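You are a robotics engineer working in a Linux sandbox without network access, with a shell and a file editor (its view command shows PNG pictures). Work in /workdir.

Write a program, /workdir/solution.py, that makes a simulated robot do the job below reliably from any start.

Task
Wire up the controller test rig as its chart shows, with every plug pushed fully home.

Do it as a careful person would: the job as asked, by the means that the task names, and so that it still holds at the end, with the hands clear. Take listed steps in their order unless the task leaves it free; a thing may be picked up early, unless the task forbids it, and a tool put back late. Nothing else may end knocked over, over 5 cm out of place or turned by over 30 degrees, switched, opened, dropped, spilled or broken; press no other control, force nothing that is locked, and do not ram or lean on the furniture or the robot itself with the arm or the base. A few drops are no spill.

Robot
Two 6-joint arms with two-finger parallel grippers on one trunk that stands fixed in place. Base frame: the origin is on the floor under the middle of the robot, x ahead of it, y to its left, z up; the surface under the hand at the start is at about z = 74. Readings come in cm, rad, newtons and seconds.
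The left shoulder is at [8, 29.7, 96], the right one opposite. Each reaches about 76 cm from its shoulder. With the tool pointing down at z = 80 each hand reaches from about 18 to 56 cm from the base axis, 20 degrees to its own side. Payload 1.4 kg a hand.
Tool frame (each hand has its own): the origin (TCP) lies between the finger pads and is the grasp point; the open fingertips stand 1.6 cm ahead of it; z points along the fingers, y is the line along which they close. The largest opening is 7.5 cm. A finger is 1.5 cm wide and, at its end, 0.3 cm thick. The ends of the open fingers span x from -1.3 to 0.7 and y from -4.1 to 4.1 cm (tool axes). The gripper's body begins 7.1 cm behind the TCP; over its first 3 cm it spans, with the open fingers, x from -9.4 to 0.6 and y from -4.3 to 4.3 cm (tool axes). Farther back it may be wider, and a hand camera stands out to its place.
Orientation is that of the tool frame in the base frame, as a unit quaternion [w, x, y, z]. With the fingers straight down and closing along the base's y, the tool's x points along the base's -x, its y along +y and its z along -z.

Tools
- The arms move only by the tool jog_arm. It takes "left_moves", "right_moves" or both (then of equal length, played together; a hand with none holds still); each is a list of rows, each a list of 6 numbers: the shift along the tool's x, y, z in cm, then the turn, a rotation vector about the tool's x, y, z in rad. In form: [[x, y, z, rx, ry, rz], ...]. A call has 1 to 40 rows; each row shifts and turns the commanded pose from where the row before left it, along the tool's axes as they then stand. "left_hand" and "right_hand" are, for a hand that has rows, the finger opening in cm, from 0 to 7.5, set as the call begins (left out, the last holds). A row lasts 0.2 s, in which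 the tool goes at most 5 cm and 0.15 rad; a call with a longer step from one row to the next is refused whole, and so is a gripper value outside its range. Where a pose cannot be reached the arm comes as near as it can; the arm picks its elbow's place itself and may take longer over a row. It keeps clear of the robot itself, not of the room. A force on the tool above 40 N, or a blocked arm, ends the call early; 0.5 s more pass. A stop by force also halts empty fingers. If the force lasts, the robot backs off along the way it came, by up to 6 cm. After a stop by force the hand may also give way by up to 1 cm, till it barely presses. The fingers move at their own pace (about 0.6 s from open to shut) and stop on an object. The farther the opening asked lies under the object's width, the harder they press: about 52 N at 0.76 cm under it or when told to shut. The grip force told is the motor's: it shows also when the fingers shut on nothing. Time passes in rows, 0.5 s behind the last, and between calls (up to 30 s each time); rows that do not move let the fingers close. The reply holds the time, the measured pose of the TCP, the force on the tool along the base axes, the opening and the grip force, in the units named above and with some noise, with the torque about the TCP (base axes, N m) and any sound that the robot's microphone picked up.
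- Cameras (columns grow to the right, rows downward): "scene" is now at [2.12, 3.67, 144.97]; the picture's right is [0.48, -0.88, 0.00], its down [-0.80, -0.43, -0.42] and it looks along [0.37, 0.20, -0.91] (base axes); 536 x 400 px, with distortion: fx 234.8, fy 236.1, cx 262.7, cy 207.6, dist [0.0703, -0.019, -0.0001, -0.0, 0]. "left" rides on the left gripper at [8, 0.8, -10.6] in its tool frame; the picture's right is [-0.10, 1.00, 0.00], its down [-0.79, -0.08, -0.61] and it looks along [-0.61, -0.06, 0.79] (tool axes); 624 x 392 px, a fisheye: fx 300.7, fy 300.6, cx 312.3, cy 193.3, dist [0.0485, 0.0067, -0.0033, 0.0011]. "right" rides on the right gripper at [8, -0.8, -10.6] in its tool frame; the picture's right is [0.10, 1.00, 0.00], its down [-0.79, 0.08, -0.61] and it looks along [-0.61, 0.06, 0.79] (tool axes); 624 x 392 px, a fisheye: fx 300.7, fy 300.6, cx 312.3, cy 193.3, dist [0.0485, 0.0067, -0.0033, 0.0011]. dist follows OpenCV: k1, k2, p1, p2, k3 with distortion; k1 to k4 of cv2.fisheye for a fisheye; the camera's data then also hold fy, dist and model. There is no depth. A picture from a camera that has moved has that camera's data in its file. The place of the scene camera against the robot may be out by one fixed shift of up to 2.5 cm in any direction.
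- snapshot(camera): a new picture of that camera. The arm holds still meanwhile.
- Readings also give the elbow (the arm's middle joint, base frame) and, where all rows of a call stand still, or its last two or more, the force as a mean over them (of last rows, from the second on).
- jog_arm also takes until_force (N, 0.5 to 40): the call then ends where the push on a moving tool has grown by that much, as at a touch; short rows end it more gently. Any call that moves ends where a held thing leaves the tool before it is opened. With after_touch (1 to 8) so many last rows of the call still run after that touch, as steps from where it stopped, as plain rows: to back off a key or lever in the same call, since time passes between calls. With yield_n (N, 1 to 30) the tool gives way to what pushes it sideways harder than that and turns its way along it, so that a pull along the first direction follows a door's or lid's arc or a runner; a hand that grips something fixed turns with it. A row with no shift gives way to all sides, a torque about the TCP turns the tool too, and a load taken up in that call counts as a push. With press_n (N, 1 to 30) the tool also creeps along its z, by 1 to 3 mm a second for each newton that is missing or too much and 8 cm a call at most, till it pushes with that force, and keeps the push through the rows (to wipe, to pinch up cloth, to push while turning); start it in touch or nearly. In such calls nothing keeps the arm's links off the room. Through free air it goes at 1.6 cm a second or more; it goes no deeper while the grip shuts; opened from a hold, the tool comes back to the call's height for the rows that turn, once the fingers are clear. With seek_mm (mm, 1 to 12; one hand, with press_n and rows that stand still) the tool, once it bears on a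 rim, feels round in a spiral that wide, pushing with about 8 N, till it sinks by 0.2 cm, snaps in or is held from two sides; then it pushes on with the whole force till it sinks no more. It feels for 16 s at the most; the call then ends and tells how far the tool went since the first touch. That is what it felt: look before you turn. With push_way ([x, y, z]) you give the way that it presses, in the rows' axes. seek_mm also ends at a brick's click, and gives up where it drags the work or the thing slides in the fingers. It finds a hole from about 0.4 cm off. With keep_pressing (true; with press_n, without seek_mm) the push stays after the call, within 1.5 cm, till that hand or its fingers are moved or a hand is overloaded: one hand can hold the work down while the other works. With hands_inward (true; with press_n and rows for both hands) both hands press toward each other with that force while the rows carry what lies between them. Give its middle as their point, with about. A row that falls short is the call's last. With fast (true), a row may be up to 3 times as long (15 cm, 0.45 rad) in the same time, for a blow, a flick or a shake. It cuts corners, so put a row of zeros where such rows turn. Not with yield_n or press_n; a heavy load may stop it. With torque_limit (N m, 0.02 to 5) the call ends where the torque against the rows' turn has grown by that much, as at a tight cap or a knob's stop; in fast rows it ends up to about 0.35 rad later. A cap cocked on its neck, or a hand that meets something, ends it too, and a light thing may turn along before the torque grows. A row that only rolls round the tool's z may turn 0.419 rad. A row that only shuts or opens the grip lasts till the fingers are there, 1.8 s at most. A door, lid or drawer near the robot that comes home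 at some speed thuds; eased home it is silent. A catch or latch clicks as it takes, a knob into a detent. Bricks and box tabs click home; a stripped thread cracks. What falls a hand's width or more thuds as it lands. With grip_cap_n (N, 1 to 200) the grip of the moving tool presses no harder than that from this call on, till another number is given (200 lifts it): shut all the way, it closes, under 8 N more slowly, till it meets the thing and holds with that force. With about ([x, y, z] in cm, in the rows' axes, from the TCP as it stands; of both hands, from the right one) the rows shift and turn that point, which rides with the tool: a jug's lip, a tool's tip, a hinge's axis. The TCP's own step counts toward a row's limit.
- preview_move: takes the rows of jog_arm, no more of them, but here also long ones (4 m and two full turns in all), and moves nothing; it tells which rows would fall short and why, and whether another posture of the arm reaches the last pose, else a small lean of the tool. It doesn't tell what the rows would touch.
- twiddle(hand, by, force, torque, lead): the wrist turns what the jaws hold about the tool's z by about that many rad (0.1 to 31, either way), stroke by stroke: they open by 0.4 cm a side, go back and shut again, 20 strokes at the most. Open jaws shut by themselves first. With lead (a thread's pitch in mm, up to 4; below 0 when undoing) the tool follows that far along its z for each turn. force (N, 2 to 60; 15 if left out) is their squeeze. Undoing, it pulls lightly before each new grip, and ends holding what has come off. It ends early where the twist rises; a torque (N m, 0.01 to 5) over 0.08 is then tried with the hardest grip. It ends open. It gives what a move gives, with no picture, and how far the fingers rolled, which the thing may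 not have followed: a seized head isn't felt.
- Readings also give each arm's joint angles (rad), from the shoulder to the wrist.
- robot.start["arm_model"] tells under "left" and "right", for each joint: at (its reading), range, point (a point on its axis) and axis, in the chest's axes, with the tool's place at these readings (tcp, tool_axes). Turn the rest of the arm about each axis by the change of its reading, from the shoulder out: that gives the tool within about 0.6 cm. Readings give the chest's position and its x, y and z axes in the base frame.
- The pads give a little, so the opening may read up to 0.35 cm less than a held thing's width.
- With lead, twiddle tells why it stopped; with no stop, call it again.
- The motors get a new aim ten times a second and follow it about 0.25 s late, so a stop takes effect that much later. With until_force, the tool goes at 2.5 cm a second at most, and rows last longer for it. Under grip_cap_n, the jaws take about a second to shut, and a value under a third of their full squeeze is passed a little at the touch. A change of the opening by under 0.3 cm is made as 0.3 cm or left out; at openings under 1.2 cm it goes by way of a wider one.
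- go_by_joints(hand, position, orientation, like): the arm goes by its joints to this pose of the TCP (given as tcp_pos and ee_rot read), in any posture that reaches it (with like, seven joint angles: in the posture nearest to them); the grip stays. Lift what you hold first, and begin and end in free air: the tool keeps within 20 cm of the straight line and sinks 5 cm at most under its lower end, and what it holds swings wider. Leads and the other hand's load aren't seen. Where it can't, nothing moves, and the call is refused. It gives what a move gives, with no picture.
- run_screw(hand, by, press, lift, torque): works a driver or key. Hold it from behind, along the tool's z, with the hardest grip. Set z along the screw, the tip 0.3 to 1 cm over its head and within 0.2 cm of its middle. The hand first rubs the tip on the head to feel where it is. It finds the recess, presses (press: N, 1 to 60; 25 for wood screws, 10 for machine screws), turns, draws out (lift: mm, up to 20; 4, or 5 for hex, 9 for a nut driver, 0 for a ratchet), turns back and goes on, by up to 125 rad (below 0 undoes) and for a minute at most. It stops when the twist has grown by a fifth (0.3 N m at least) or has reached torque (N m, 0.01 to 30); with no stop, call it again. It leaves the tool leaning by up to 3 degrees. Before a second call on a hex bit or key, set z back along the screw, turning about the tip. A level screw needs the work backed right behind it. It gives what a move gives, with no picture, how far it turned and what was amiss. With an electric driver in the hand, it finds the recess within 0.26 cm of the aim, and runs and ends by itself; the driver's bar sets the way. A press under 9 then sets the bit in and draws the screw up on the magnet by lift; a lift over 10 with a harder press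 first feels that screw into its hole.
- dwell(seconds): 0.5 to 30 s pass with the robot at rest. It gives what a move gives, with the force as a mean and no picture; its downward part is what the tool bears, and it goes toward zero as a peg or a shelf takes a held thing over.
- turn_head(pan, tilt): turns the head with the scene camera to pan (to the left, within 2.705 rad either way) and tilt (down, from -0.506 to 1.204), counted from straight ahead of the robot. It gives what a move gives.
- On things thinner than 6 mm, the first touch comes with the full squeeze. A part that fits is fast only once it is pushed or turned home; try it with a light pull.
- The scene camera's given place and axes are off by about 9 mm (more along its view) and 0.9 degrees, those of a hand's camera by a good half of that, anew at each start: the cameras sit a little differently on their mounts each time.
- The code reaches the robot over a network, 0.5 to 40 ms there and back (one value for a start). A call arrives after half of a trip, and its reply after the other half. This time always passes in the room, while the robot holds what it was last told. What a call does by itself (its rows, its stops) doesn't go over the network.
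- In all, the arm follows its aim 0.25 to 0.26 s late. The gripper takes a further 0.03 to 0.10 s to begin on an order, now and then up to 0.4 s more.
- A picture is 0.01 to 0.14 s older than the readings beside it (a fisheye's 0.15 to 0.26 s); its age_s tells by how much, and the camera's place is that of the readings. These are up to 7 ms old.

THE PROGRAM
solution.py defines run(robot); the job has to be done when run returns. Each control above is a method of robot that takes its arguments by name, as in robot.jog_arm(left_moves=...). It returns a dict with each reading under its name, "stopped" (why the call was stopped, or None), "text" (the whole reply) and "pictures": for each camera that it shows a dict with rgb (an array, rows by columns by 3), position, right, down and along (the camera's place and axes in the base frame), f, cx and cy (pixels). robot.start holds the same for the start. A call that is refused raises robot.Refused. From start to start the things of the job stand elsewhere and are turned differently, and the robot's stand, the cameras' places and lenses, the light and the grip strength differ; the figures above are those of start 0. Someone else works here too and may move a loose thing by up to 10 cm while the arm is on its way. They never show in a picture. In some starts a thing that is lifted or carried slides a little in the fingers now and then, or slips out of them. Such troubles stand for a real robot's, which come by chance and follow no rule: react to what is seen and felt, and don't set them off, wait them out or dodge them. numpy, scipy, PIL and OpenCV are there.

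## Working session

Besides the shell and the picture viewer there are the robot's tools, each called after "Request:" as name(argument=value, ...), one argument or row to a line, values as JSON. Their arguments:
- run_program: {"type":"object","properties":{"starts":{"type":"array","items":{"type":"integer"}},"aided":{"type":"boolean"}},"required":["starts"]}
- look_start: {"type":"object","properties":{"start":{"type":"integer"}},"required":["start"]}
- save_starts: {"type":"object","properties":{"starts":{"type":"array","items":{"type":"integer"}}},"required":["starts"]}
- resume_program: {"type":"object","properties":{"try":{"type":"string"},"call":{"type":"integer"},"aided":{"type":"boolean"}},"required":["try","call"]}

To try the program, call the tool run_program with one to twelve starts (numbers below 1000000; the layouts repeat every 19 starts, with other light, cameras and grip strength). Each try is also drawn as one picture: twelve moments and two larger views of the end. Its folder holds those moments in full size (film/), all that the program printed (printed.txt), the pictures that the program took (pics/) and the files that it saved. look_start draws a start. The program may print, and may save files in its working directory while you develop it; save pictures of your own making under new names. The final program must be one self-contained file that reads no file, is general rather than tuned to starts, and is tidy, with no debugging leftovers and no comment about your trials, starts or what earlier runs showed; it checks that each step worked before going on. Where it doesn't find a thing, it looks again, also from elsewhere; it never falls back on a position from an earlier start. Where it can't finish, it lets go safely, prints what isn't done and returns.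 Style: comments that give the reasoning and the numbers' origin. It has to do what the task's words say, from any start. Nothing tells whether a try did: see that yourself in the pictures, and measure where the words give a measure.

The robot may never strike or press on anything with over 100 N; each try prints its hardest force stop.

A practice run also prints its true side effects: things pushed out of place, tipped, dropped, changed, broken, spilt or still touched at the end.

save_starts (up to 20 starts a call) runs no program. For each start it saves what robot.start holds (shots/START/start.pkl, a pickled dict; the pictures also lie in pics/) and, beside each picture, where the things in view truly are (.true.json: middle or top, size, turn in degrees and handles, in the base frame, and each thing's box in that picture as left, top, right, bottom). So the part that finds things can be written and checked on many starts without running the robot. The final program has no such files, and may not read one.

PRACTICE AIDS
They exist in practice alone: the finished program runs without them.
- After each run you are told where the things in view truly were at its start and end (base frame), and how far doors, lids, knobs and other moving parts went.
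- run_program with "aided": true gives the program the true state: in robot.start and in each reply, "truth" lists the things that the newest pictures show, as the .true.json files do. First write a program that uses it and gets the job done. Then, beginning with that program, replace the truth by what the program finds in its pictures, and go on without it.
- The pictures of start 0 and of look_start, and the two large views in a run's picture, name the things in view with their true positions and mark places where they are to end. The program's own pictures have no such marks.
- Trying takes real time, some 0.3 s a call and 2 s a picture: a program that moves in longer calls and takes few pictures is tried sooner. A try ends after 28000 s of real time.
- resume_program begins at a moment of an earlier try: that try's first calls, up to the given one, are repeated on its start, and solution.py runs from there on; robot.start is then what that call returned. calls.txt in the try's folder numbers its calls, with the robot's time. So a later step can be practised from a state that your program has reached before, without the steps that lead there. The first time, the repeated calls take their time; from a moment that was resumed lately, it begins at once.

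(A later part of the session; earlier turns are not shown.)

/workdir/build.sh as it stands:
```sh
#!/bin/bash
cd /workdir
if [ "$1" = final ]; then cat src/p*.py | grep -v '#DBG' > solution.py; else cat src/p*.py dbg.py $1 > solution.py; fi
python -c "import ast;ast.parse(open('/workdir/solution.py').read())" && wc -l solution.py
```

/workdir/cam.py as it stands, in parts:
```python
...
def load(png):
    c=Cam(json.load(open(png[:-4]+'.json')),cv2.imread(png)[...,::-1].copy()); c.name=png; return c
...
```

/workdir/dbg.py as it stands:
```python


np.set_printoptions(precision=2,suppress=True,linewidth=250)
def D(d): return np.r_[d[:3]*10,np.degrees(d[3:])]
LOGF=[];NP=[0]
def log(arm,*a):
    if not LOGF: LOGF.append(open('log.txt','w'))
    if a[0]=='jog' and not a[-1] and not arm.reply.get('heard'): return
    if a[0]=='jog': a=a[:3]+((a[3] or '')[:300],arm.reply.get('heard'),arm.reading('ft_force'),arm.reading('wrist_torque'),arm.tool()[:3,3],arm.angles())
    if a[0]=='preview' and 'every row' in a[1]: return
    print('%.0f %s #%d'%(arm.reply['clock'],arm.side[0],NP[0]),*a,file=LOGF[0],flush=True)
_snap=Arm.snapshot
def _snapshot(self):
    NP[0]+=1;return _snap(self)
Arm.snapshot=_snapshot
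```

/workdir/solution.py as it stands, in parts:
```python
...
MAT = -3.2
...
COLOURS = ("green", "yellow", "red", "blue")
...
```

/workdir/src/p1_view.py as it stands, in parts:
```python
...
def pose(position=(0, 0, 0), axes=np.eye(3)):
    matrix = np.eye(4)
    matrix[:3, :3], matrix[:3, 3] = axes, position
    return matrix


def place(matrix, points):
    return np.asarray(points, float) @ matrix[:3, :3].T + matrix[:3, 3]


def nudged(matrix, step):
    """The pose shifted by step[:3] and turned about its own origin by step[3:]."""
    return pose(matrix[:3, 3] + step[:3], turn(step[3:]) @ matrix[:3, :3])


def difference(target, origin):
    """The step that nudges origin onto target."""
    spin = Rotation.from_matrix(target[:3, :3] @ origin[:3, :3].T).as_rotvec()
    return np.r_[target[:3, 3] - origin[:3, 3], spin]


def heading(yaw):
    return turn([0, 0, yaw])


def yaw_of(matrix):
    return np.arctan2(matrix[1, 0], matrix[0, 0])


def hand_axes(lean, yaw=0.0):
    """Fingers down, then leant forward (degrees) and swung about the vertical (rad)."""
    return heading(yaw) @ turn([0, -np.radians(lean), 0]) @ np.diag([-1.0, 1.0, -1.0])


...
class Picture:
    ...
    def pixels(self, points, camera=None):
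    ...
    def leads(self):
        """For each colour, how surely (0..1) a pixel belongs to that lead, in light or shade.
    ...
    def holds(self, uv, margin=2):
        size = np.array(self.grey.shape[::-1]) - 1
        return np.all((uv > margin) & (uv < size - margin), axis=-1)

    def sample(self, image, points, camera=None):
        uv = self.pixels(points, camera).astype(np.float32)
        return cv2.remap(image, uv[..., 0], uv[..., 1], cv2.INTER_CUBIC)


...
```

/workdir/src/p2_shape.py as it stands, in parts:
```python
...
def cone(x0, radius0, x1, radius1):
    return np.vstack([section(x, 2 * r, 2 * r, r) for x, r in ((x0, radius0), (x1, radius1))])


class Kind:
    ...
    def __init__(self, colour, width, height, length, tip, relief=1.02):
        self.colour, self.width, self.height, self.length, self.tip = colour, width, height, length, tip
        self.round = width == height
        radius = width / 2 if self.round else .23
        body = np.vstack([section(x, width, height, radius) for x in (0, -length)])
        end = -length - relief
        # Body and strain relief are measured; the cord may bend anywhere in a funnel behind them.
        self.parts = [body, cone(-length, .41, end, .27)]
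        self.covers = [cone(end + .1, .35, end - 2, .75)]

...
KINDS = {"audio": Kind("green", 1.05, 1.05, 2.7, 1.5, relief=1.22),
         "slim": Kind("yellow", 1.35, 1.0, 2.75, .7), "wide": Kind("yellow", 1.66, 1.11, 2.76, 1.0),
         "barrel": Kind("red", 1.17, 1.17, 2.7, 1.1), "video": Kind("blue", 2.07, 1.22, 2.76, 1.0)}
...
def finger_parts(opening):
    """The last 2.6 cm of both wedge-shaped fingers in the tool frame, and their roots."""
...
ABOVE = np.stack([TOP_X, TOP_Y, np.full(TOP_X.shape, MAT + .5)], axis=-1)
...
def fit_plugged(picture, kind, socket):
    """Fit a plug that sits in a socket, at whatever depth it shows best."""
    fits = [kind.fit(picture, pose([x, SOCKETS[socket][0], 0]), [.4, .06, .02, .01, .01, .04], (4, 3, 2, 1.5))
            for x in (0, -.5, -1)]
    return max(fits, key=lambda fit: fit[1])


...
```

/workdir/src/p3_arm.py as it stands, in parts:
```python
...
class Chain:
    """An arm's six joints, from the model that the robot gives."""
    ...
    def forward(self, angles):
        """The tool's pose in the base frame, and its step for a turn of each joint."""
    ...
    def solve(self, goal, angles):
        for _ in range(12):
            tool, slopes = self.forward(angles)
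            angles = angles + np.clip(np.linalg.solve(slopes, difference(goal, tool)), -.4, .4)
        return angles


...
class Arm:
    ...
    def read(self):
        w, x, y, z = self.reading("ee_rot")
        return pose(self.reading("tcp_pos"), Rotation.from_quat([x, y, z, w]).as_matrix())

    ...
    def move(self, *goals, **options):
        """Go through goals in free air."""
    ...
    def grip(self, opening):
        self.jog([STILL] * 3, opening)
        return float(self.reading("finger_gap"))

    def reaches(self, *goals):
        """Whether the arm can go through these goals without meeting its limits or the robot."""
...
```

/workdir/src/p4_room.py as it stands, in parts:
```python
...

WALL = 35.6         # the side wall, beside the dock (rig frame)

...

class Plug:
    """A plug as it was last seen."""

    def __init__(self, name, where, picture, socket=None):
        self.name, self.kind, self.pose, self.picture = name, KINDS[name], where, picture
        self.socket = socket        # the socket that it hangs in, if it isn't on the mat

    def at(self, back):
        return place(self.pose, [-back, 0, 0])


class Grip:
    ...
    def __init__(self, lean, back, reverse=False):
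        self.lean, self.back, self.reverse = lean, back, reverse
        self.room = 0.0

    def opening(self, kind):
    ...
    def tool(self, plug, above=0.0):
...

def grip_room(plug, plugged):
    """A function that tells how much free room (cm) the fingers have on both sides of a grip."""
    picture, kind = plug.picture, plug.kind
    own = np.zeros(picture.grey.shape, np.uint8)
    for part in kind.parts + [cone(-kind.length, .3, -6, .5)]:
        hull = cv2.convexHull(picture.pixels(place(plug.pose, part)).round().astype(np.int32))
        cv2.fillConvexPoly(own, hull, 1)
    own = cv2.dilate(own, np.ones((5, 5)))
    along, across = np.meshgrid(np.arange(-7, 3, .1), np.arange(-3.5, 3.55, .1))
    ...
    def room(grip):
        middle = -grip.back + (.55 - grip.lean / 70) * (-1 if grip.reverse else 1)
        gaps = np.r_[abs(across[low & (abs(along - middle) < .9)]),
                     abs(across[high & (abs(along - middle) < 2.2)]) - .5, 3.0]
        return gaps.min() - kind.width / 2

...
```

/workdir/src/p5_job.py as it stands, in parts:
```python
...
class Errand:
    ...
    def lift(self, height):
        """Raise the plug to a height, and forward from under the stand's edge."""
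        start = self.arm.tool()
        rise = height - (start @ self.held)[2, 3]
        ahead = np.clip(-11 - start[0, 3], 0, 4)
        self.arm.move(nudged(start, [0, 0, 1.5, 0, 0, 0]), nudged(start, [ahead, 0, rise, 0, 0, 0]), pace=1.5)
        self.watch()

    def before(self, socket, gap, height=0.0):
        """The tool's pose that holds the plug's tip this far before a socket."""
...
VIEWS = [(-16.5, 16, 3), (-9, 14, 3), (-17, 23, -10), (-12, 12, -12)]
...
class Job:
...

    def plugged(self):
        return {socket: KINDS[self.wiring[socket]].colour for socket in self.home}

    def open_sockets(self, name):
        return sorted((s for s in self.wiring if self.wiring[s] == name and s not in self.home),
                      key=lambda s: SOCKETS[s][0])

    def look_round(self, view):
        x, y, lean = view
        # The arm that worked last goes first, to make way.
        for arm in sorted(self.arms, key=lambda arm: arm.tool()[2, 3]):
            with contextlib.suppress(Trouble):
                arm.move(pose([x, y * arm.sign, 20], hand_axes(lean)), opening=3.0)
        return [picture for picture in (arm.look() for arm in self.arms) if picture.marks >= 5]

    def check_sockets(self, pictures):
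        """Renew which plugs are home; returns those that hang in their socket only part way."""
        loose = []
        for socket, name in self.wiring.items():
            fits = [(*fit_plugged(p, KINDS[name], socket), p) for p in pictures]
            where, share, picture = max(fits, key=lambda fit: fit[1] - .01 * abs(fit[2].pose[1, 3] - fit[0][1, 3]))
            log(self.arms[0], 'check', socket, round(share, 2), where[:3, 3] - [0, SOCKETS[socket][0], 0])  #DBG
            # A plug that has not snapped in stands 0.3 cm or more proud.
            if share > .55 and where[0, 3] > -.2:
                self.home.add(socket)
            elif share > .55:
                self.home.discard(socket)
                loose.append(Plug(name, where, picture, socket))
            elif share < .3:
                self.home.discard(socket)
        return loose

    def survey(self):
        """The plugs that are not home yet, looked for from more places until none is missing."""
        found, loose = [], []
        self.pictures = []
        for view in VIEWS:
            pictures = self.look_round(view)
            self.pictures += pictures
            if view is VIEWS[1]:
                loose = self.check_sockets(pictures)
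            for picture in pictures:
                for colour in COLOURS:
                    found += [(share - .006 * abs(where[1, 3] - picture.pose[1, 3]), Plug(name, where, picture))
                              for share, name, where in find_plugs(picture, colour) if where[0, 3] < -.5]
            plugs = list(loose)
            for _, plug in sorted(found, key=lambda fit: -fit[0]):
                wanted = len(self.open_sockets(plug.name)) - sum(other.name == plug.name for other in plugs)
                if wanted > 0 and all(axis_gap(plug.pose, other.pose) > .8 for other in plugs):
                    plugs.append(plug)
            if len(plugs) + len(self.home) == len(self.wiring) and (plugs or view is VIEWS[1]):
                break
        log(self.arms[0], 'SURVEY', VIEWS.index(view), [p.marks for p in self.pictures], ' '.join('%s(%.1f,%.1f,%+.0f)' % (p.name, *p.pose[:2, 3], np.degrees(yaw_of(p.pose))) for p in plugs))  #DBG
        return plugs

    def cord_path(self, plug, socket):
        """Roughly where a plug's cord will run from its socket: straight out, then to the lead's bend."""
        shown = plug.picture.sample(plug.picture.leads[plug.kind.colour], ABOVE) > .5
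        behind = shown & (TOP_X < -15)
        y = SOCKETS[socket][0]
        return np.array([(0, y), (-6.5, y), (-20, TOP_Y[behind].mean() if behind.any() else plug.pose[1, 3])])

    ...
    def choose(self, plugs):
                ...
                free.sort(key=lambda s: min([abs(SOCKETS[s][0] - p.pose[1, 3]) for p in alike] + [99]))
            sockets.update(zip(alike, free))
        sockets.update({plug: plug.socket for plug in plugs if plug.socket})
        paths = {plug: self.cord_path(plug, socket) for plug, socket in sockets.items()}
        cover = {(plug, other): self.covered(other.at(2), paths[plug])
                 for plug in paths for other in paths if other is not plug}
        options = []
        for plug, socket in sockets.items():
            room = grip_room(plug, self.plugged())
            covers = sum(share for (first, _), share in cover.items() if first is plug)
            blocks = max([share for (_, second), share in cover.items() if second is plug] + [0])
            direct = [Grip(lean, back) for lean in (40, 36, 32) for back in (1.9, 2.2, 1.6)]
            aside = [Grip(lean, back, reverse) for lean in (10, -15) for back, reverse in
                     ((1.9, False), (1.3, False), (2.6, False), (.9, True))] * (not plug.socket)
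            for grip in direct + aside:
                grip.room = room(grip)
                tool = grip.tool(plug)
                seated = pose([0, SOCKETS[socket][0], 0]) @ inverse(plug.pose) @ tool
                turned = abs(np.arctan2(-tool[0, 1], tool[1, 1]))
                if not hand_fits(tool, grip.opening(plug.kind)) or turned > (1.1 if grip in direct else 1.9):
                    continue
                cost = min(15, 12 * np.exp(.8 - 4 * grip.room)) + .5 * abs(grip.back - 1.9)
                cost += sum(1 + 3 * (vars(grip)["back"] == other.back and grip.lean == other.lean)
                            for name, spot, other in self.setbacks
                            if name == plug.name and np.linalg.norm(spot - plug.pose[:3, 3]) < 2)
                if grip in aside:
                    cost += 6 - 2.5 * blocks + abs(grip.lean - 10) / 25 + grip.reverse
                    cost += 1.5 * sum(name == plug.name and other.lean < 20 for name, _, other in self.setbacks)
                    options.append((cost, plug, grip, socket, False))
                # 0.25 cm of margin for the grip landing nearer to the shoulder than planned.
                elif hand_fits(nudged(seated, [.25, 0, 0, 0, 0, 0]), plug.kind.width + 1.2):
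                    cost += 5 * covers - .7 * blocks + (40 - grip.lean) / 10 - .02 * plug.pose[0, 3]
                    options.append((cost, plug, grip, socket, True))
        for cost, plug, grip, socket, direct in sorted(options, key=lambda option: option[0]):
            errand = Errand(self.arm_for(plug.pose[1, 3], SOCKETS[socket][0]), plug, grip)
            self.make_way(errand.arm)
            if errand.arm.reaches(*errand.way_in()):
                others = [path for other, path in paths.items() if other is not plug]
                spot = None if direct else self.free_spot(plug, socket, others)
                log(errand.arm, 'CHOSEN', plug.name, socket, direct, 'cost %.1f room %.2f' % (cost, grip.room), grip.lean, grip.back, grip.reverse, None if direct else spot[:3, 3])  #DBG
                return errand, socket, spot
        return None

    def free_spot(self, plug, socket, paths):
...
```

View /workdir/v/a.png

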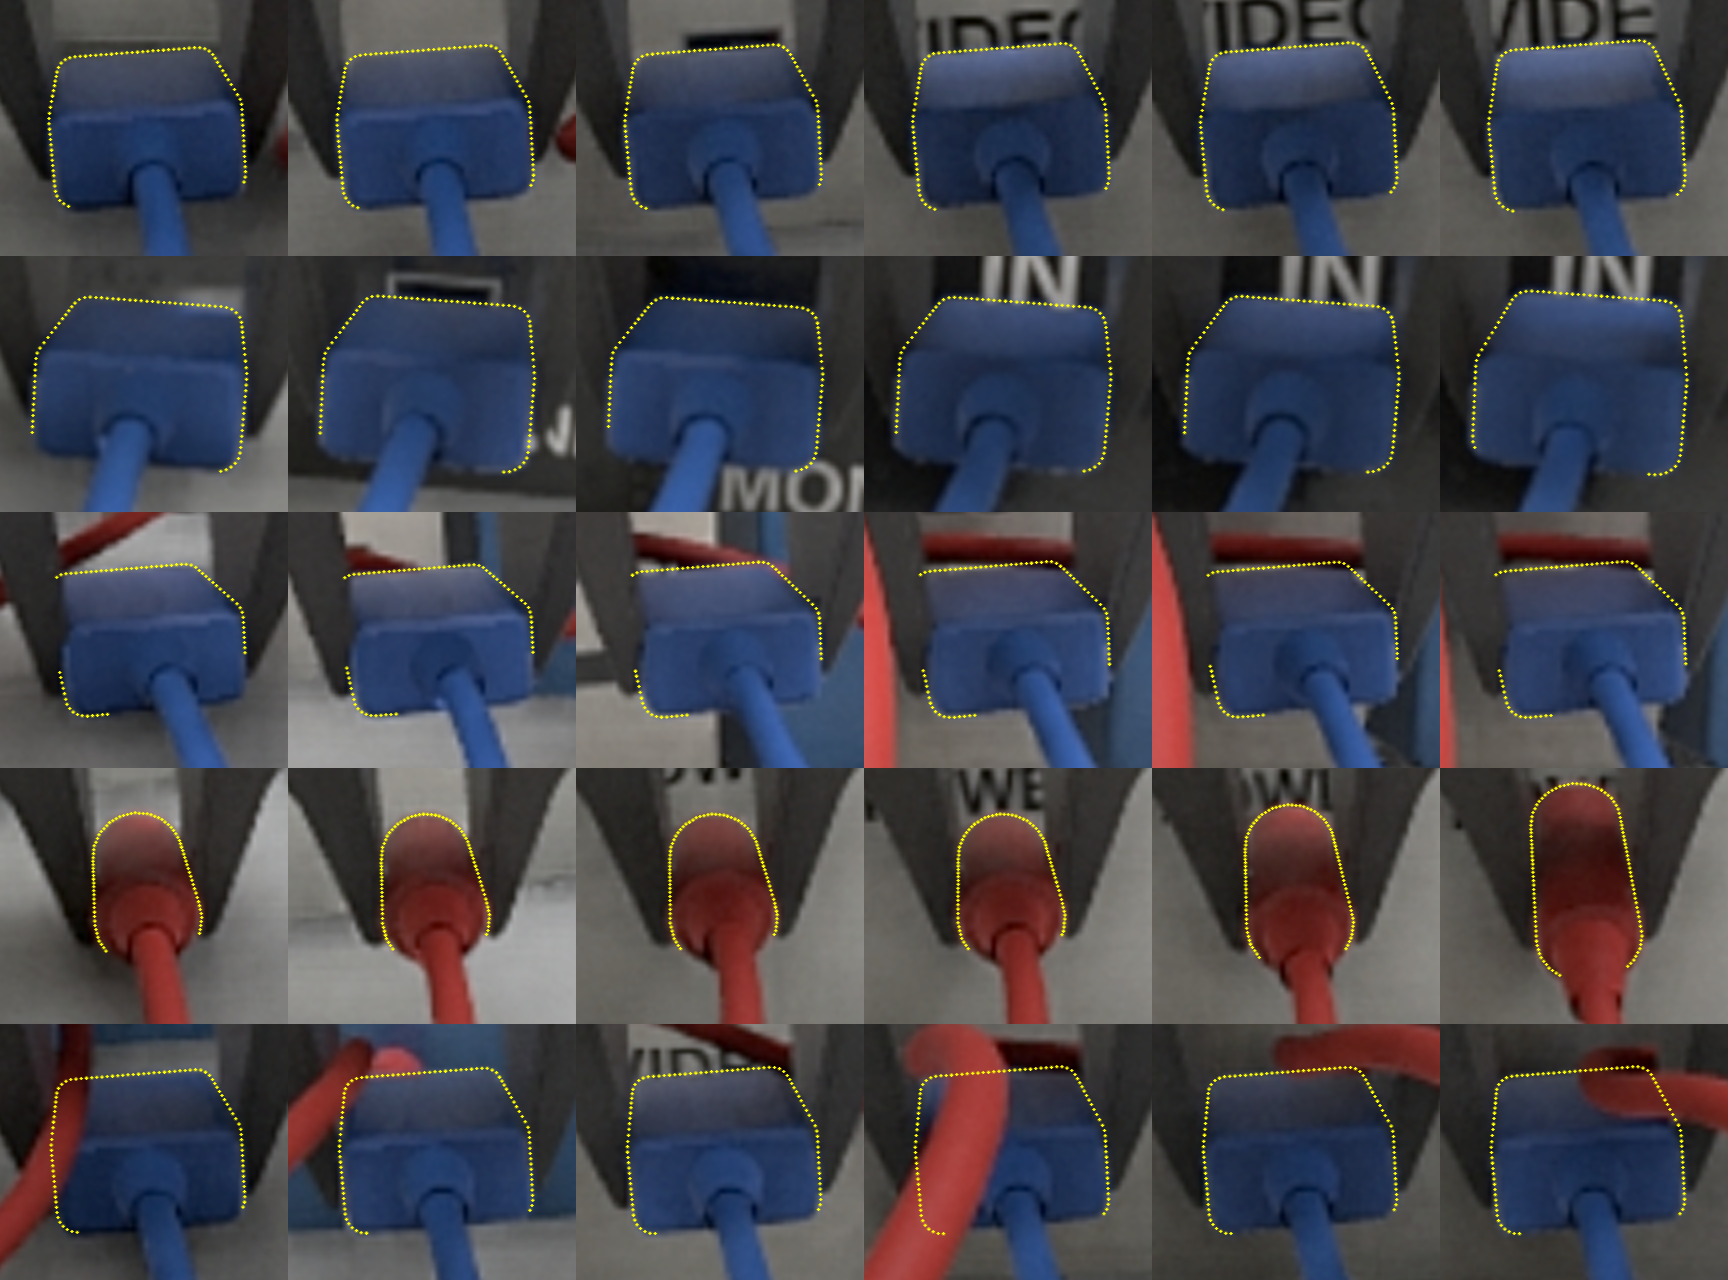

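```bash
cd /workdir && cat > ed.py <<'EOF'
class Ed:
    def __init__(self,f): self.f='/workdir/'+f;self.s=open(self.f).read()
    def sub(self,a,b):
        assert self.s.count(a)==1,(self.s.count(a),a)
        self.s=self.s.replace(a,b);return self
    def between(self,a,b,new):
        i=self.s.index(a);j=self.s.index(b,i) if b else len(self.s)
        self.s=self.s[:i]+new+self.s[j:];return self
    def save(self): open(self.f,'w').write(self.s)
EOF
python - <<'EOF'
from ed import Ed
e=Ed('src/p2_shape.py')
e.sub('''        # Body and strain relief are measured; the cord may bend anywhere in a funnel behind them.
''','''        # Body and strain relief are measured; the cord hides the relief's end.
''').sub('cone(end + .1, .35, end - 2, .75)','cone(end + .1, .3, end - 1, .3)').sub('        self.round = width == height\n        radius = width / 2 if self.round else .23','        radius = width / 2 if width == height else .23').save()
e=Ed('src/p4_room.py')
e.between('class Plug:','    def at(','''class Plug:
    """A plug as it was last seen, with the pictures that both hands took of the bench then."""

    def __init__(self, name, where, pictures, socket=None):
        self.name, self.kind, self.pose, self.pictures = name, KINDS[name], where, pictures
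        self.socket = socket        # the socket that it hangs in, if it isn't on the mat

''')
e.sub('        self.room = 0.0\n','''        self.room = 0.0             # free width (cm) beside the plug, where the fingertips go
        self.straddles = False      # whether another cord would run between the fingers
        self.shed = 0.0             # how far to draw the plug back from under a cord on its nose

    def measure(self, plug, cords):
        """Note what lies in this grip's way; cords are points in the plug's level frame."""
        along, across = cords[:, 0], abs(cords[:, 1]) - plug.kind.width / 2
        middle = -self.back + (.55 - self.lean / 70) * (-1 if self.reverse else 1)
        self.room = across[abs(along - middle) < .9].min(initial=3.0)
        self.straddles = bool(((across < .1) & (along > middle - 1.8) & (along < middle + 1.1)).any())
        nose = along[(across < .1) & (along > middle) & (along < plug.kind.tip + .6)]
        self.shed = plug.kind.tip + 1 - nose.min() if len(nose) else 0.0
''')
e.between('def grip_room',None,'''def fill_hulls(picture, solids):
    """A mask of the pixels that these convex solids (rig frame) cover, and 2 px round them."""
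    mask = np.zeros(picture.grey.shape, np.uint8)
    for solid in solids:
        cv2.fillConvexPoly(mask, cv2.convexHull(picture.pixels(solid).round().astype(np.int32)), 1)
    return cv2.dilate(mask, np.ones((5, 5)))


def cords_near(plug):
    """Points of the other plugs and cords round a plug, in its level frame.

    Plugged cords hang up to 3 cm over the mat, so one picture would misplace them.
    A point counts where both hands' cameras show the same colour, or can't see it.
    """
    kind = plug.kind
    grid = np.stack(np.meshgrid(np.arange(-6, 3, .1), np.arange(-4, 4.05, .1), np.arange(MAT + .2, .3, .35)), -1)
    grid = grid.reshape(len(grid), -1, 3)
    points = place(pose([*plug.pose[:2, 3], 0], heading(yaw_of(plug.pose))), grid)
    own = [place(plug.pose, part) for part in kind.parts + [cone(-kind.length, .3, -6, .5)]]
    shown, blind = [], []
    for picture in plug.pictures:
        uv = picture.pixels(points).astype(np.float32)
        tips, roots = finger_parts(LOOKING)
        masks = [picture.leads[colour] for colour in COLOURS] + [
            fill_hulls(picture, solids) for solids in (own, [place(picture.tool, part) for part in tips + roots])]
        *colours, behind_own, behind_hand = (cv2.remap(mask, uv, None, cv2.INTER_LINEAR) > .4 for mask in masks)
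        shown.append([seen & ~(behind_own & (colour == kind.colour)) for colour, seen in zip(COLOURS, colours)])
        blind.append([behind_own & colours[COLOURS.index(kind.colour)] | behind_hand | ~picture.holds(uv)])
    shown, blind = np.array(shown), np.array(blind)
    taken = ((shown | blind).all(0) & shown.any(0)).any(0)
    # Nothing else can be inside the plug or under it.
    taken &= (abs(grid[..., 1]) > kind.width / 2) | (grid[..., 0] > 0) | (grid[..., 2] > plug.pose[2, 3] + kind.height / 2)
    return grid[taken & (points[..., 0] < -.3)]
''')
e.sub("WALL = 35.6 ","LOOKING = 3.0       # the fingers' opening while the hands look at the bench\nWALL = 35.6 ")
e.save()
e=Ed('src/p5_job.py')
e.sub('''        start = self.arm.tool()
        rise = height - (start @ self.held)[2, 3]
''','''        start = self.arm.tool()
        rise = height - (start @ self.held)[2, 3]
        drawn = nudged(start, np.r_[-self.grip.shed * self.plug.pose[:2, 0], .2, 0, 0, 0])
        if self.grip.shed and self.arm.reaches(drawn):
            self.arm.move(nudged(start, [0, 0, .3, 0, 0, 0]), drawn, pace=1.0, rest=0)
            start = drawn
''')
e.sub("hand_axes(lean)), opening=3.0)","hand_axes(lean)), opening=LOOKING)")
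e.sub('''            fits = [(*fit_plugged(p, KINDS[name], socket), p) for p in pictures]
            where, share, picture = max(''','''            fits = [(*fit_plugged(p, KINDS[name], socket), p) for p in pictures]
            where, share, _ = max(''').sub("Plug(name, where, picture, socket)","Plug(name, where, pictures, socket)").sub("Plug(name, where, picture))","Plug(name, where, pictures))")
e.sub("if view is VIEWS[1]:\n","if view is VIEWS[1] and pictures:\n")
e.sub("shown = plug.picture.sample(plug.picture.leads[plug.kind.colour], ABOVE) > .5","picture = min(plug.pictures, key=lambda picture: abs(picture.pose[1, 3] - plug.pose[1, 3]))\n        shown = picture.sample(picture.leads[plug.kind.colour], ABOVE) > .5")
e.sub("            room = grip_room(plug, self.plugged())\n","            cords = cords_near(plug)\n")
e.sub("grip.room = room(grip)","grip.measure(plug, cords)")
e.sub("cost += 5 * covers - .7 * blocks","cost += 10 * grip.straddles + 2 * (grip.shed > 0)\n                    cost += 5 * covers - .7 * blocks")
e.sub("'cost %.1f room %.2f' % (cost, grip.room)","'cost %.1f room %.2f %s shed %.1f' % (cost, grip.room, grip.straddles, grip.shed)")
e.sub("                return errand, socket, spot\n","                draw_top(self, plugs, paths, plug, spot)  #DBG\n                return errand, socket, spot\n")
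e.sub("        return None\n","        draw_top(self, plugs, paths, None, None)  #DBG\n        return None\n")
e.between("    def plugged(self):","    def open_sockets","")
e.save()
EOF
cat >> dbg.py <<'EOF'
TOPS=[]
def draw_top(job,plugs,paths,chosen,spot):
    if not job.pictures: return
    X,Y=np.meshgrid(3-np.arange(34*9)/9,38-np.arange(74*9)/9,indexing='ij')
    P=np.stack([X,Y,np.full(X.shape,MAT+.4)],-1);ps=job.pictures[:2]
    im=np.where((Y>0)[...,None],ps[0].sample(ps[0].rgb,P),ps[-1].sample(ps[-1].rgb,P))
    im=np.ascontiguousarray(np.clip(im*140/ps[0].level,0,255).astype(np.uint8))
    px=lambda q:(np.c_[38-np.reshape(q,(-1,2))[:,1],3-np.reshape(q,(-1,2))[:,0]]*9).round().astype(np.int32)
    for pl in plugs:
        c=place(pose([*pl.pose[:2,3],0],heading(yaw_of(pl.pose))),cords_near(pl))
        for u,v in np.unique(px(c[:,:2]),axis=0):
            if 0<=v<im.shape[0] and 0<=u<im.shape[1] and (u+v)%2: im[v,u]=255
        cv2.polylines(im,[px([pl.at(0)[:2],pl.at(2.7)[:2]])],False,(0,0,0),1)
    if chosen is not None:
        cv2.circle(im,tuple(map(int,px(chosen.at(1.3)[:2])[0])),22,(255,0,255),1)
        if spot is None: cv2.polylines(im,[px(paths[chosen])],False,(255,0,255),1)
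        else: cv2.circle(im,tuple(map(int,px(spot[:2,3])[0])),6,(255,0,255),2)
    cv2.putText(im,'%d t%.0f'%(len(TOPS),job.arms[0].reply['clock']),(3,300),0,.5,(255,255,0),1)
    TOPS.append(im);ims=TOPS+[im*0]*(-len(TOPS)%3)
    cv2.imwrite('tops.png',np.vstack([np.hstack(ims[i:i+3]) for i in range(0,len(ims),3)])[...,::-1])
    import pickle
    with open('tops.pkl','ab') as f: pickle.dump(dict(n=NP[0],home=set(job.home),pics=[(p.pose,p.tool,p.marks) for p in job.pictures],mats=[a.mat for a in job.arms],plugs=[(p.name,p.pose,p.socket) for p in plugs],chosen=None if chosen is None else plugs.index(chosen),spot=spot),f)
EOF
cat > brief.sh <<'EOF'
#!/bin/bash
# brief.sh RUNPREFIX [tags]
for d in /workdir/runs/$1*; do echo "== $(basename $d)"; grep -E " (${2:-CHOSEN|RESULT|MISS|jog|check}) " $d/log.txt | grep -vE " jog [0-9]+ [^ ]+  snap" | sed -e 's/the force on the tool //' -e 's/(the readings are from after the stop)//' -e 's/; the commanded pose is now the measured one//' | cut -c1-${W:-150}; done
EOF
chmod +x brief.sh; ./build.sh
```

```text
1335 solution.py
```

Request:
run_program(
  starts=[8,3,0,5],
)

```text
start 8: the program ran to its end; ended at 445 s after 382 calls; force stops 0; side effects: none; picture: runs/015_start8/film.png
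truly, at the start (base frame, cm): green lead middle [31.2, 38.5, 74.2]; green audio plug middle [41.0, 45.5, 74.5], turned -77.0 degrees; green audio plug middle [43.1, 36.6, 74.5], turned -77.0 degrees; yellow lead middle [32.1, 26.6, 74.2]; yellow slim data plug middle [43.7, 27.9, 74.5], turned -107.0 degrees; yellow wide data plug middle [41.2, 19.0, 74.5], turned -107.0 degrees; red lead middle [27.3, 8.6, 74.2]; red barrel plug middle [39.1, 9.8, 74.6], turned -107.0 degrees; red barrel plug middle [36.3, 1.0, 74.6], turned -107.0 degrees; blue lead middle [29.2, -9.1, 74.2]; blue video plug middle [39.5, -3.2, 74.6], turned -83.0 degrees; blue video plug middle [40.6, -12.3, 74.6], turned -83.0 degrees; door lever middle [8.9, 52.2, 102.1], turned to -0.0 degrees (shut 0.0, open 40.0); stick module carton middle [37.0, -28.6, 75.0], turned -90.0 degrees; battery carton middle [46.0, -28.6, 74.9], turned -90.0 degrees; spares box left side middle [29.0, -37.2, 74.1], turned to 0.0 degrees (shut 90.0, open 0.0)
truly, at the end (base frame, cm): green lead middle [36.4, 30.8, 75.6]; green audio plug middle [47.1, 38.0, 77.2], turned -90.0 degrees; green audio plug middle [47.1, 23.7, 77.2], turned -90.0 degrees; yellow lead middle [36.6, 23.1, 75.5]; yellow slim data plug middle [46.7, 31.7, 77.2], turned -90.0 degrees; yellow wide data plug middle [46.8, 14.5, 77.2], turned -90.0 degrees; red lead middle [36.2, 4.1, 75.6]; red barrel plug middle [46.8, 9.9, 77.2], turned -90.0 degrees; red barrel plug middle [46.9, -2.1, 77.2], turned -90.0 degrees; blue lead middle [36.5, -2.6, 75.6]; blue video plug middle [46.8, 5.3, 77.2], turned -90.0 degrees; blue video plug middle [46.8, -10.5, 77.2], turned -91.0 degrees; stick module carton middle [37.0, -28.6, 75.0],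 turned -90.0 degrees; battery carton middle [46.0, -28.6, 74.9], turned -90.0 degrees; door lever middle [8.9, 52.2, 102.1], turned to -0.0 degrees (shut 0.0, open 40.0); spares box left back ear middle [37.3, -37.2, 74.1], turned to 0.0 degrees (shut 90.0, open 0.0)
truly, parts that move: door lever turns from 0 (shut) to 40 (open) degrees: -0 at the start, -0 to -0 on the way, -0 at the end; spares box left side turns from 90 (shut) to 0 (open) degrees: 0 at the start, 0 to 0 on the way, 0 at the end; spares box left back ear turns from 90 (shut) to 0 (open) degrees: 0 at the start, 0 to 0 on the way, 0 at the end; spares box left lid wing turns from 90 (shut) to 0 (open) degrees: 0 at the start, 0 to 0 on the way, 0 at the end
All plugs are home.

start 3: the program crashed; ended at 92 s after 71 calls; force stops 0; side effects: none; picture: runs/015_start3/film.png
truly, at the start (base frame, cm): green lead middle [30.4, 39.5, 74.2]; green audio plug middle [41.0, 45.1, 74.5], turned -85.0 degrees; green audio plug middle [41.9, 36.0, 74.5], turned -85.0 degrees; yellow lead middle [26.2, 18.5, 74.2]; yellow slim data plug middle [35.3, 25.8, 74.5], turned -75.0 degrees; yellow wide data plug middle [37.9, 17.0, 74.5], turned -75.0 degrees; red lead middle [31.0, 4.9, 74.2]; red barrel plug middle [41.7, 9.2, 74.6], turned -88.0 degrees; red barrel plug middle [42.0, 0.0, 74.6], turned -88.0 degrees; blue lead middle [28.3, -11.1, 74.2]; blue video plug middle [35.0, -1.4, 74.6], turned -58.0 degrees; blue video plug middle [39.9, -9.2, 74.6], turned -58.0 degrees; door lever middle [8.9, 52.2, 102.1], turned to -0.0 degrees (shut 0.0, open 40.0); stick module carton middle [37.0, -28.6, 75.0], turned -90.0 degrees; battery carton middle [46.0, -28.6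, 74.9], turned -90.0 degrees; spares box left side middle [29.0, -37.2, 74.1], turned to 0.0 degrees (shut 90.0, open 0.0)
truly, at the end (base frame, cm): green lead middle [34.6, 31.1, 75.0]; green audio plug middle [40.9, 45.0, 74.6], turned -46.0 degrees; green audio plug middle [47.1, 23.7, 77.2], turned -90.0 degrees; yellow lead middle [26.2, 18.5, 74.2]; yellow slim data plug middle [35.3, 25.8, 74.5], turned -75.0 degrees; yellow wide data plug middle [37.9, 17.0, 74.5], turned -75.0 degrees; red lead middle [31.0, 4.9, 74.2]; red barrel plug middle [41.7, 9.2, 74.6], turned -88.0 degrees; red barrel plug middle [42.0, 0.0, 74.6], turned -88.0 degrees; blue lead middle [28.3, -11.1, 74.2]; blue video plug middle [35.0, -1.4, 74.6], turned -58.0 degrees; blue video plug middle [39.9, -9.2, 74.6], turned -58.0 degrees; stick module carton middle [37.0, -28.6, 75.0], turned -90.0 degrees; spares box left side middle [29.0, -37.2, 74.1], turned to 0.0 degrees (shut 90.0, open 0.0); spares box left back ear middle [37.3, -37.2, 74.1], turned to 0.0 degrees (shut 90.0, open 0.0); spares box left front ear middle [20.5, -37.2, 74.1], turned to -0.0 degrees (shut 90.0, open 0.0)
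truly, parts that move: door lever turns from 0 (shut) to 40 (open) degrees: -0 at the start, -0 to -0 on the way, -0 at the end; spares box left side turns from 90 (shut) to 0 (open) degrees: 0 at the start, 0 to 0 on the way, 0 at the end; spares box left back ear turns from 90 (shut) to 0 (open) degrees: 0 at the start, 0 to 0 on the way, 0 at the end; spares box left front ear turns from 90 (shut) to 0 (open) degrees: -0 at the start, -0 to -0 on the way, -0 at the end
red lead: the right arm did not get where it was sent
Traceback (most recent call last):
  File "solution.py", line 1298, in run
    Job(robot).run()
    ~~~~~~~~~~~~~~^^
  File "solution.py", line 1289, in run
    choice = self.choose(plugs)
  File "solution.py", line 1209, in choose
    self.make_way(errand.arm)
    ~~~~~~~~~~~~~^^^^^^^^^^^^
  File "solution.py", line 1244, in make_way
    other.move(goal, rest=0)
    ~~~~~~~~~~^^^^^^^^^^^^^^
  File "solution.py", line 667, in move
    raise Trouble(f"the {self.side} arm did not get where it was sent")
<run_path>.Trouble: the right arm did not get where it was sent

start 0: the program ran to its end; ended at 808 s after 662 calls; force stops 0; side effects: none; picture: runs/015_start0/film.png
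truly, at the start (base frame, cm): green lead middle [26.4, 31.9, 74.2]; green audio plug middle [35.7, 39.6, 74.5], turned -73.0 degrees; green audio plug middle [38.4, 30.9, 74.5], turned -73.0 degrees; yellow lead middle [25.4, 20.8, 74.3]; yellow slim data plug middle [35.7, 26.3, 74.5], turned -83.0 degrees; yellow wide data plug middle [36.6, 17.3, 74.5], turned -87.0 degrees; red lead middle [30.4, 18.5, 74.2]; red barrel plug middle [41.8, 21.7, 74.6], turned -97.0 degrees; red barrel plug middle [40.6, 12.6, 74.6], turned -96.0 degrees; blue lead middle [23.6, -4.8, 74.2]; blue video plug middle [34.5, -0.3, 74.6], turned -91.0 degrees; blue video plug middle [34.4, -9.5, 74.6], turned -91.0 degrees; door lever middle [8.9, 52.2, 102.1], turned to -0.0 degrees (shut 0.0, open 40.0); stick module carton middle [37.0, -28.6, 75.0], turned -90.0 degrees; battery carton middle [46.0, -28.6, 74.9], turned -90.0 degrees; spares box left side middle [29.0, -37.2, 74.1], turned to 0.0 degrees (shut 90.0, open 0.0)
truly, at the end (base frame, cm): green lead middle [36.4, 30.9, 75.6]; green audio plug middle [47.1, 23.7, 77.2], turned -90.0 degrees; yellow lead middle [36.7, 23.8, 75.4]; yellow slim data plug middle [46.7, 31.7, 77.2], turned -90.0 degrees; yellow wide data plug middle [46.8, 14.5, 77.2], turned -90.0 degrees; red lead middle [36.3, 4.1, 75.6]; red barrel plug middle [46.9, 9.9, 77.2], turned -90.0 degrees; red barrel plug middle [46.9, -2.1, 77.2], turned -90.0 degrees; blue lead middle [26.3, 18.8, 74.5]; blue video plug middle [35.8, 28.2, 74.7], turned -80.0 degrees; blue video plug middle [36.6, 7.7, 75.0], turned -117.0 degrees; stick module carton middle [37.0, -28.6, 75.0], turned -90.0 degrees; battery carton middle [46.0, -28.6, 74.9], turned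 -90.0 degrees; spares box left back ear middle [37.3, -37.2, 74.1], turned to 0.0 degrees (shut 90.0, open 0.0); spares box left side middle [29.0, -37.2, 74.1], turned to 0.0 degrees (shut 90.0, open 0.0); spares box left lid wing middle [45.4, -38.2, 74.1], turned to 0.0 degrees (shut 90.0, open 0.0)
truly, parts that move: door lever turns from 0 (shut) to 40 (open) degrees: -0 at the start, -0 to -0 on the way, -0 at the end; spares box left side turns from 90 (shut) to 0 (open) degrees: 0 at the start, 0 to 0 on the way, 0 at the end; spares box left back ear turns from 90 (shut) to 0 (open) degrees: 0 at the start, 0 to 0 on the way, 0 at the end; spares box left lid wing turns from 90 (shut) to 0 (open) degrees: 0 at the start, 0 to 0 on the way, 0 at the end
yellow lead: the plug did not go home in PAD 2
blue lead: the plug is no longer where it was seen
blue lead: the plug is no longer where it was seen
blue lead: the plug is no longer where it was seen
blue lead: the plug is no longer where it was seen
blue lead: the plug is no longer where it was seen
blue lead: the plug is no longer where it was seen
blue lead: the plug is no longer where it was seen
blue lead: the plug is no longer where it was seen
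blue lead: the plug is no longer where it was seen
blue lead: the plug is no longer where it was seen
blue lead: the plug is no longer where it was seen
blue lead: the plug is no longer where it was seen
blue lead: the plug is no longer where it was seen
blue lead: the plug is no longer where it was seen
blue lead: the plug is no longer where it was seen
blue lead: the plug is no longer where it was seen
blue lead: the plug is no longer where it was seen
blue lead: the plug is no longer where it was seen
blue lead: the plug is no longer where it was seen
Not done: no plug is home in VIDEO

start 5: the program crashed; ended at 497 s after 420 calls; force stops 0; side effects: none; picture: runs/015_start5/film.png
truly, at the start (base frame, cm): green lead middle [25.0, 31.9, 74.2]; green audio plug middle [36.9, 33.9, 74.5], turned -104.0 degrees; green audio plug middle [34.4, 23.8, 74.5], turned -107.0 degrees; yellow lead middle [26.7, 20.9, 74.3]; yellow slim data plug middle [35.7, 29.3, 74.5], turned -66.0 degrees; yellow wide data plug middle [38.2, 19.7, 74.5], turned -74.0 degrees; red lead middle [30.7, 9.1, 74.2]; red barrel plug middle [40.7, 15.4, 74.6], turned -80.0 degrees; red barrel plug middle [42.2, 6.4, 74.6], turned -80.0 degrees; blue lead middle [30.3, -2.0, 74.2]; blue video plug middle [41.9, 0.3, 74.6], turned -102.0 degrees; blue video plug middle [40.0, -8.7, 74.6], turned -102.0 degrees; spares box left side middle [29.0, -37.2, 74.1], turned to 0.0 degrees (shut 90.0, open 0.0); spares box left back ear middle [37.3, -37.2, 74.1], turned to 0.0 degrees (shut 90.0, open 0.0); stick module carton middle [37.0, -28.6, 75.0], turned -90.0 degrees; spares box left front ear middle [20.5, -37.2, 74.1], turned to -0.0 degrees (shut 90.0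, open 0.0)
truly, at the end (base frame, cm): green lead middle [36.4, 30.6, 75.6]; green audio plug middle [47.1, 38.0, 77.2], turned -90.0 degrees; green audio plug middle [47.1, 23.7, 77.2], turned -90.0 degrees; yellow lead middle [36.6, 23.1, 75.7]; yellow slim data plug middle [46.7, 31.7, 77.2], turned -90.0 degrees; yellow wide data plug middle [46.8, 14.5, 77.2], turned -90.0 degrees; red lead middle [36.2, 4.0, 75.6]; red barrel plug middle [46.9, 9.9, 77.2], turned -90.0 degrees; red barrel plug middle [46.9, -2.1, 77.2], turned -90.0 degrees; blue lead middle [36.4, -3.2, 75.3]; blue video plug middle [46.5, 5.1, 77.0], turned -85.0 degrees; blue video plug middle [46.8, -10.5, 77.2], turned -91.0 degrees; stick module carton middle [37.0, -28.6, 75.0], turned -90.0 degrees; battery carton middle [46.0, -28.6, 74.9], turned -90.0 degrees; spares box left side middle [29.0, -37.2, 74.1], turned to 0.0 degrees (shut 90.0, open 0.0); spares box left back ear middle [37.3, -37.2, 74.1], turned to 0.0 degrees (shut 90.0, open 0.0)
truly, parts that move: spares box left side turns from 90 (shut) to 0 (open) degrees: 0 at the start, 0 to 0 on the way, 0 at the end; spares box left back ear turns from 90 (shut) to 0 (open) degrees: 0 at the start, 0 to 0 on the way, 0 at the end; spares box left front ear turns from 90 (shut) to 0 (open) degrees: -0 at the start, -0 to -0 on the way, -0 at the end; door lever turns from 0 (shut) to 40 (open) degrees: -0 at the start, -0 to -0 on the way, -0 at the end; spares box left lid wing turns from 90 (shut) to 0 (open) degrees: 0 at the start, 0 to 0 on the way, 0 at the end
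green lead: the plug did not go home in HEADSET
Traceback (most recent call last):
  File "solution.py", line 1298, in run
    Job(robot).run()
    ~~~~~~~~~~~~~~^^
  File "solution.py", line 1289, in run
    choice = self.choose(plugs)
  File "solution.py", line 1209, in choose
    self.make_way(errand.arm)
    ~~~~~~~~~~~~~^^^^^^^^^^^^
  File "solution.py", line 1244, in make_way
    other.move(goal, rest=0)
    ~~~~~~~~~~^^^^^^^^^^^^^^
  File "solution.py", line 667, in move
    raise Trouble(f"the {self.side} arm did not get where it was sent")
<run_path>.Trouble: the right arm did not get where it was sent
```

```bash
cd /workdir; grep -h -B1 -A2 " MISS " runs/015_start3/log.txt runs/015_start5/log.txt | cut -c1-420 | head -24; W=120 ./brief.sh 015_start0 "CHOSEN|RESULT|check|SURVEY" | sed -e 's/SURVEY. *\[[^]]*\]/S/' | head -36
```

```text
64 l #22 RESULT AUDIO snap 16 [ 0.04 -0.    0.04] [-4.6 -1.8  2.3]
76 r #24 MISS [56.69 11.77  0.27 -1.34  7.03 -0.19] [15.45  0.19  2.69 -0.5   6.25 -0.19] [-13.12 -15.16  20.24] [0.72 0.69 0.91 1.52 1.59 0.72] clock: 76.3
left_tcp_pos: [38.87, 28.7, 97.05]
left_ee_rot: [0.007, 0.009, 1.0, -0.008]
--
76 r #26 CHOSEN barrel 12 V True cost 0.1 room 3.00 False shed 0.0 40 1.9 False None
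83 r #26 MISS [42.56  9.7  -4.91 -1.1   5.77 -0.68] [15.45  0.19  2.69 -0.5   6.25 -0.19] [-10.   -15.44   4.14] [0.84 0.48 1.98 0.18 2.02 0.68] clock: 82.8
left_tcp_pos: [33.83, 40.3, 98.85]
left_ee_rot: [0.024, -0.003, 1.0, -0.009]
--
right_ee_rot: [0.322,
86 r #26 MISS [58.29 12.2   6.5  -0.9   7.12 -0.93] [15.45  0.19  2.69 -0.5   6.25 -0.19] [-20.78 -17.2   19.62] [0.82 0.36 1.43 1.33 1.6  0.81] clock: 86.2
left_tcp_pos: [33.82, 40.3, 98.86]
left_ee_rot: [0.024, -0.003, 1.0, -0.009]
--
88 l #28 SURVEY 0 [17, 17] barrel(-5.1,-5.2,+2) audio(-6.4,31.0,+44) barrel(-4.8,-14.4,+2) slim(-11.4,11.6,+16) wide(-9.0,2.7,+15) video(-11.9,-15.4,+32) video(-7.1,-23.3,+29)
92 r #28 MISS [56.41 13.18  7.45 -0.2   6.62  0.77] [15.45  0.19  2.69 -0.5   6.25 -0.19] [-18.1  -41.3   21.52] [ 0.1  -0.01  1.78  1.31  1.59  0.12] clock: 92.3
left_tcp_pos: [31.25, 30.22, 97.4]
left_ee_rot: [0.008, 0.013, 1.0, -0.017]
--
492 l #182 SURVEY 1 [15, 12, 15, 12] video(-0.3,-9.2,+5)
497 r #182 MISS [25.9   4.62  5.59  0.02  2.52  1.15] [17.08  1.07  0.06 -1.16  3.24  0.08] [-14.88 -40.36  21.45] [0.14 0.09 1.69 1.28 1.56 0.17] clock: 497.3
left_tcp_pos: [38.96, 28.3, 97.12]
left_ee_rot: [0.025, -0.002, 1.0, -0.01]
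== 015_start0
25 l #8 SURVEY 0 [18, 20] audio(-8.7,16.6,+17) audio(-11.5,25.3,+18) slim(-11.0,11.9,+7) barrel(-5.1,7.1,-8) barrel(-6.3
25 l #8 CHOSEN barrel 12 V True cost -0.6 room 3.00 False shed 0.0 40 1.9 False None
62 l #23 RESULT 12 V snap 16 [-0.06  0.04  0.06] [-5.6  2.5  0.8]
68 l #25 SURVEY 0 [17, 19] audio(-8.7,16.5,+17) audio(-11.4,25.3,+17) slim(-11.0,11.9,+9) barrel(-5.0,7.8,+31) video(-12
68 l #25 CHOSEN barrel POWER True cost -0.3 room 3.00 False shed 0.0 40 1.9 False None
107 l #39 RESULT POWER snap 16 [ 0.04  0.03 -0.01] [-6.5  0.9  3.6]
112 l #41 SURVEY 0 [17, 18] audio(-8.7,16.6,+17) slim(-10.9,12.0,+15) audio(-11.5,25.4,+18) wide(-8.0,-7.0,-24) video(-1
112 l #41 CHOSEN audio HEADSET True cost 0.2 room 3.00 False shed 0.0 40 1.9 False None
152 l #55 RESULT HEADSET snap 16 [-0.03 -0.01  0.08] [-4.1  0.6  1. ]
157 l #57 SURVEY 0 [16, 18] audio(-6.9,14.5,-15) slim(-10.9,12.0,+14) wide(-8.0,-7.0,-24) video(-12.4,-24.0,-2) video(-1
157 l #57 CHOSEN audio AUDIO True cost -0.6 room 2.87 False shed 0.0 40 1.9 False None
204 l #75 RESULT AUDIO snap 19 [-0.15  0.07  0.1 ] [-6.1  0.9  4. ]
209 l #77 SURVEY 0 [16, 17] wide(-8.0,-7.1,-26) slim(-10.9,12.0,+15) video(-12.4,-24.1,-3) video(-12.3,-14.8,-1)
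212 r #77 CHOSEN video IN True cost 0.2 room 3.00 False shed 0.0 40 1.9 False None
264 r #99 RESULT IN snap 25 [-0.09  0.05  0.03] [ 1.8  0.8 -8.1]
270 l #101 SURVEY 0 [12, 14] slim(-10.9,12.0,+15) wide(-8.0,-7.0,-25) video(-12.0,-14.4,+15)
270 l #101 CHOSEN slim DATA False cost 21.0 room -0.67 True shed 3.1 10 1.9 False [-10.   14.   -2.7]
303 l #117 SURVEY 0 [15, 15] slim(-9.6,14.7,+24) wide(-8.2,-7.1,-28) video(-11.8,-13.5,+38)
303 l #117 CHOSEN slim DATA True cost 0.2 room 1.72 False shed 0.0 40 1.9 False None
336 l #129 RESULT DATA snap 8 [-0.03 -0.    0.04] [-7.5  0.2  5.1]
341 l #131 SURVEY 0 [13, 14] wide(-10.0,-8.8,-61) video(-11.8,-13.6,+38)
341 l #131 CHOSEN wide PAD 2 False cost 6.0 room 3.00 False shed 0.0 10 1.9 False [-10.    -8.5   -2.65]
375 l #142 SURVEY 0 [13, 14] wide(-10.5,-9.3,-43) video(-11.8,-13.6,+38)
375 l #142 CHOSEN wide PAD 2 True cost 1.2 room 2.57 False shed 0.0 40 1.9 False None
417 l #160 RESULT PAD 2  12 [-0.99 -0.11 -0.03] [ 0.8 -1.6 -1.9]
437 l #169 RESULT PAD 2  12 [-0.79  0.09  0.02] [-1.  -0.5 -3.7]
455 l #176 RESULT PAD 2  12 [-0.91 -0.02 -0.16] [-11.4   0.2   9.3]
465 l #180 SURVEY 0 [14, 14] wide(-6.1,-0.1,-4) video(-11.8,-13.6,+38)
465 l #180 CHOSEN wide PAD 2 True cost 0.1 room 3.00 False shed 0.0 40 1.9 False None
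508 l #197 RESULT PAD 2 snap 16 [-0.06  0.06  0.  ] [-4.4 -0.6  0.9]
513 l #199 SURVEY 0 [13, 13] video(-11.8,-13.6,+38)
513 l #199 CHOSEN video VIDEO False cost 21.0 room -1.03 True shed 3.4 10 1.9 False [-11.   -11.    -2.59]
527 l #202 SURVEY 0 [15, 13] video(-11.8,-13.6,+38)
527 l #202 CHOSEN video VIDEO False cost 23.8 room -1.03 True shed 2.8 10 1.3 False [-11.   -11.    -2.59]
558 l #213 SURVEY 0 [14, 14] video(-12.7,-7.4,-50)
```

```bash
cd /workdir && grep -rh -i -m2 -E "short|near as" runs/0{01,02,03,04,05,06,07,08,09,10,11,12}*/printed.txt 2>/dev/null | cut -c1-400 | sort | uniq | head -6; cat > t5.py <<'EOF'
from lib import *
S=pickle.load(open('shots/3/start.pkl','rb'))
c=Chain(S,'right');print(c.range.T)
q0=np.array(S['right_joint angles'])[Chain.JOINTS]
for lean in (-10,3,15,25):
  for z in (93,97):
    row=[]
    for y in (-29.7,-15,0,10):
        ok=[]
        for x in np.arange(20,50,1.):
            q=c.solve(pose([x,y,z],hand_axes(lean)),q0)
            if np.all((q>c.range[:,0]+.08)&(q<c.range[:,1]-.08)) and np.abs(difference(c.forward(q)[0],pose([x,y,z],hand_axes(lean)))).max()<.01: ok.append(x)
        row.append('y%d:%s'%(y,(int(min(ok)),int(max(ok))) if ok else None))
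    print(lean,z,*row)
EOF
python t5.py; python -c "
import cv2
im=cv2.imread('runs/015_start0/tops.png');print(im.shape);cv2.imwrite('v/a.png',im[:306*5])"
```

```text
30 30  left hand would fall short: row 3 (row 3: the arm would meet the robot's body; short by 4.3 cm and 0.07 rad; no clear posture reaches the last pose from here; it does with the tool turned by [-0.157, 0.192, -0.087] rad about the base axes)
30 40 {'stopped': None, 'left hand would fall short': "row 3, 4 (row 3: the arm would meet the robot's body; short by 1.3 cm and 0.035 rad; no clear posture reaches the last pose from here; it does with the tool turned by [0.14, -0.192, 0.122] rad about the base axes)", 'pictures': {}} left hand would fall short: row 3, 4 (row 3: the arm would meet the robot's body; short by 1.3 cm and 0.035 rad; 
[[-2.58 -1.54  0.03 -1.54  0.03 -2.06]
 [ 3.02  2.06  3.05  1.54  3.11  2.06]]
-10 93 y-29:(20, 40) y-15:(20, 38) y0:(20, 30) y10:None
-10 97 y-29:(20, 32) y-15:(20, 30) y0:(20, 22) y10:None
3 93 y-29:(20, 49) y-15:(20, 47) y0:(20, 39) y10:(20, 27)
3 97 y-29:(20, 45) y-15:(20, 43) y0:(20, 33) y10:None
15 93 y-29:(20, 49) y-15:(20, 49) y0:(20, 46) y10:(20, 35)
15 97 y-29:(20, 49) y-15:(20, 49) y0:(20, 42) y10:(20, 27)
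25 93 y-29:(20, 49) y-15:(20, 49) y0:(20, 49) y10:(20, 41)
25 97 y-29:(20, 49) y-15:(20, 49) y0:(20, 48) y10:(20, 36)
(3060, 1998, 3)
```

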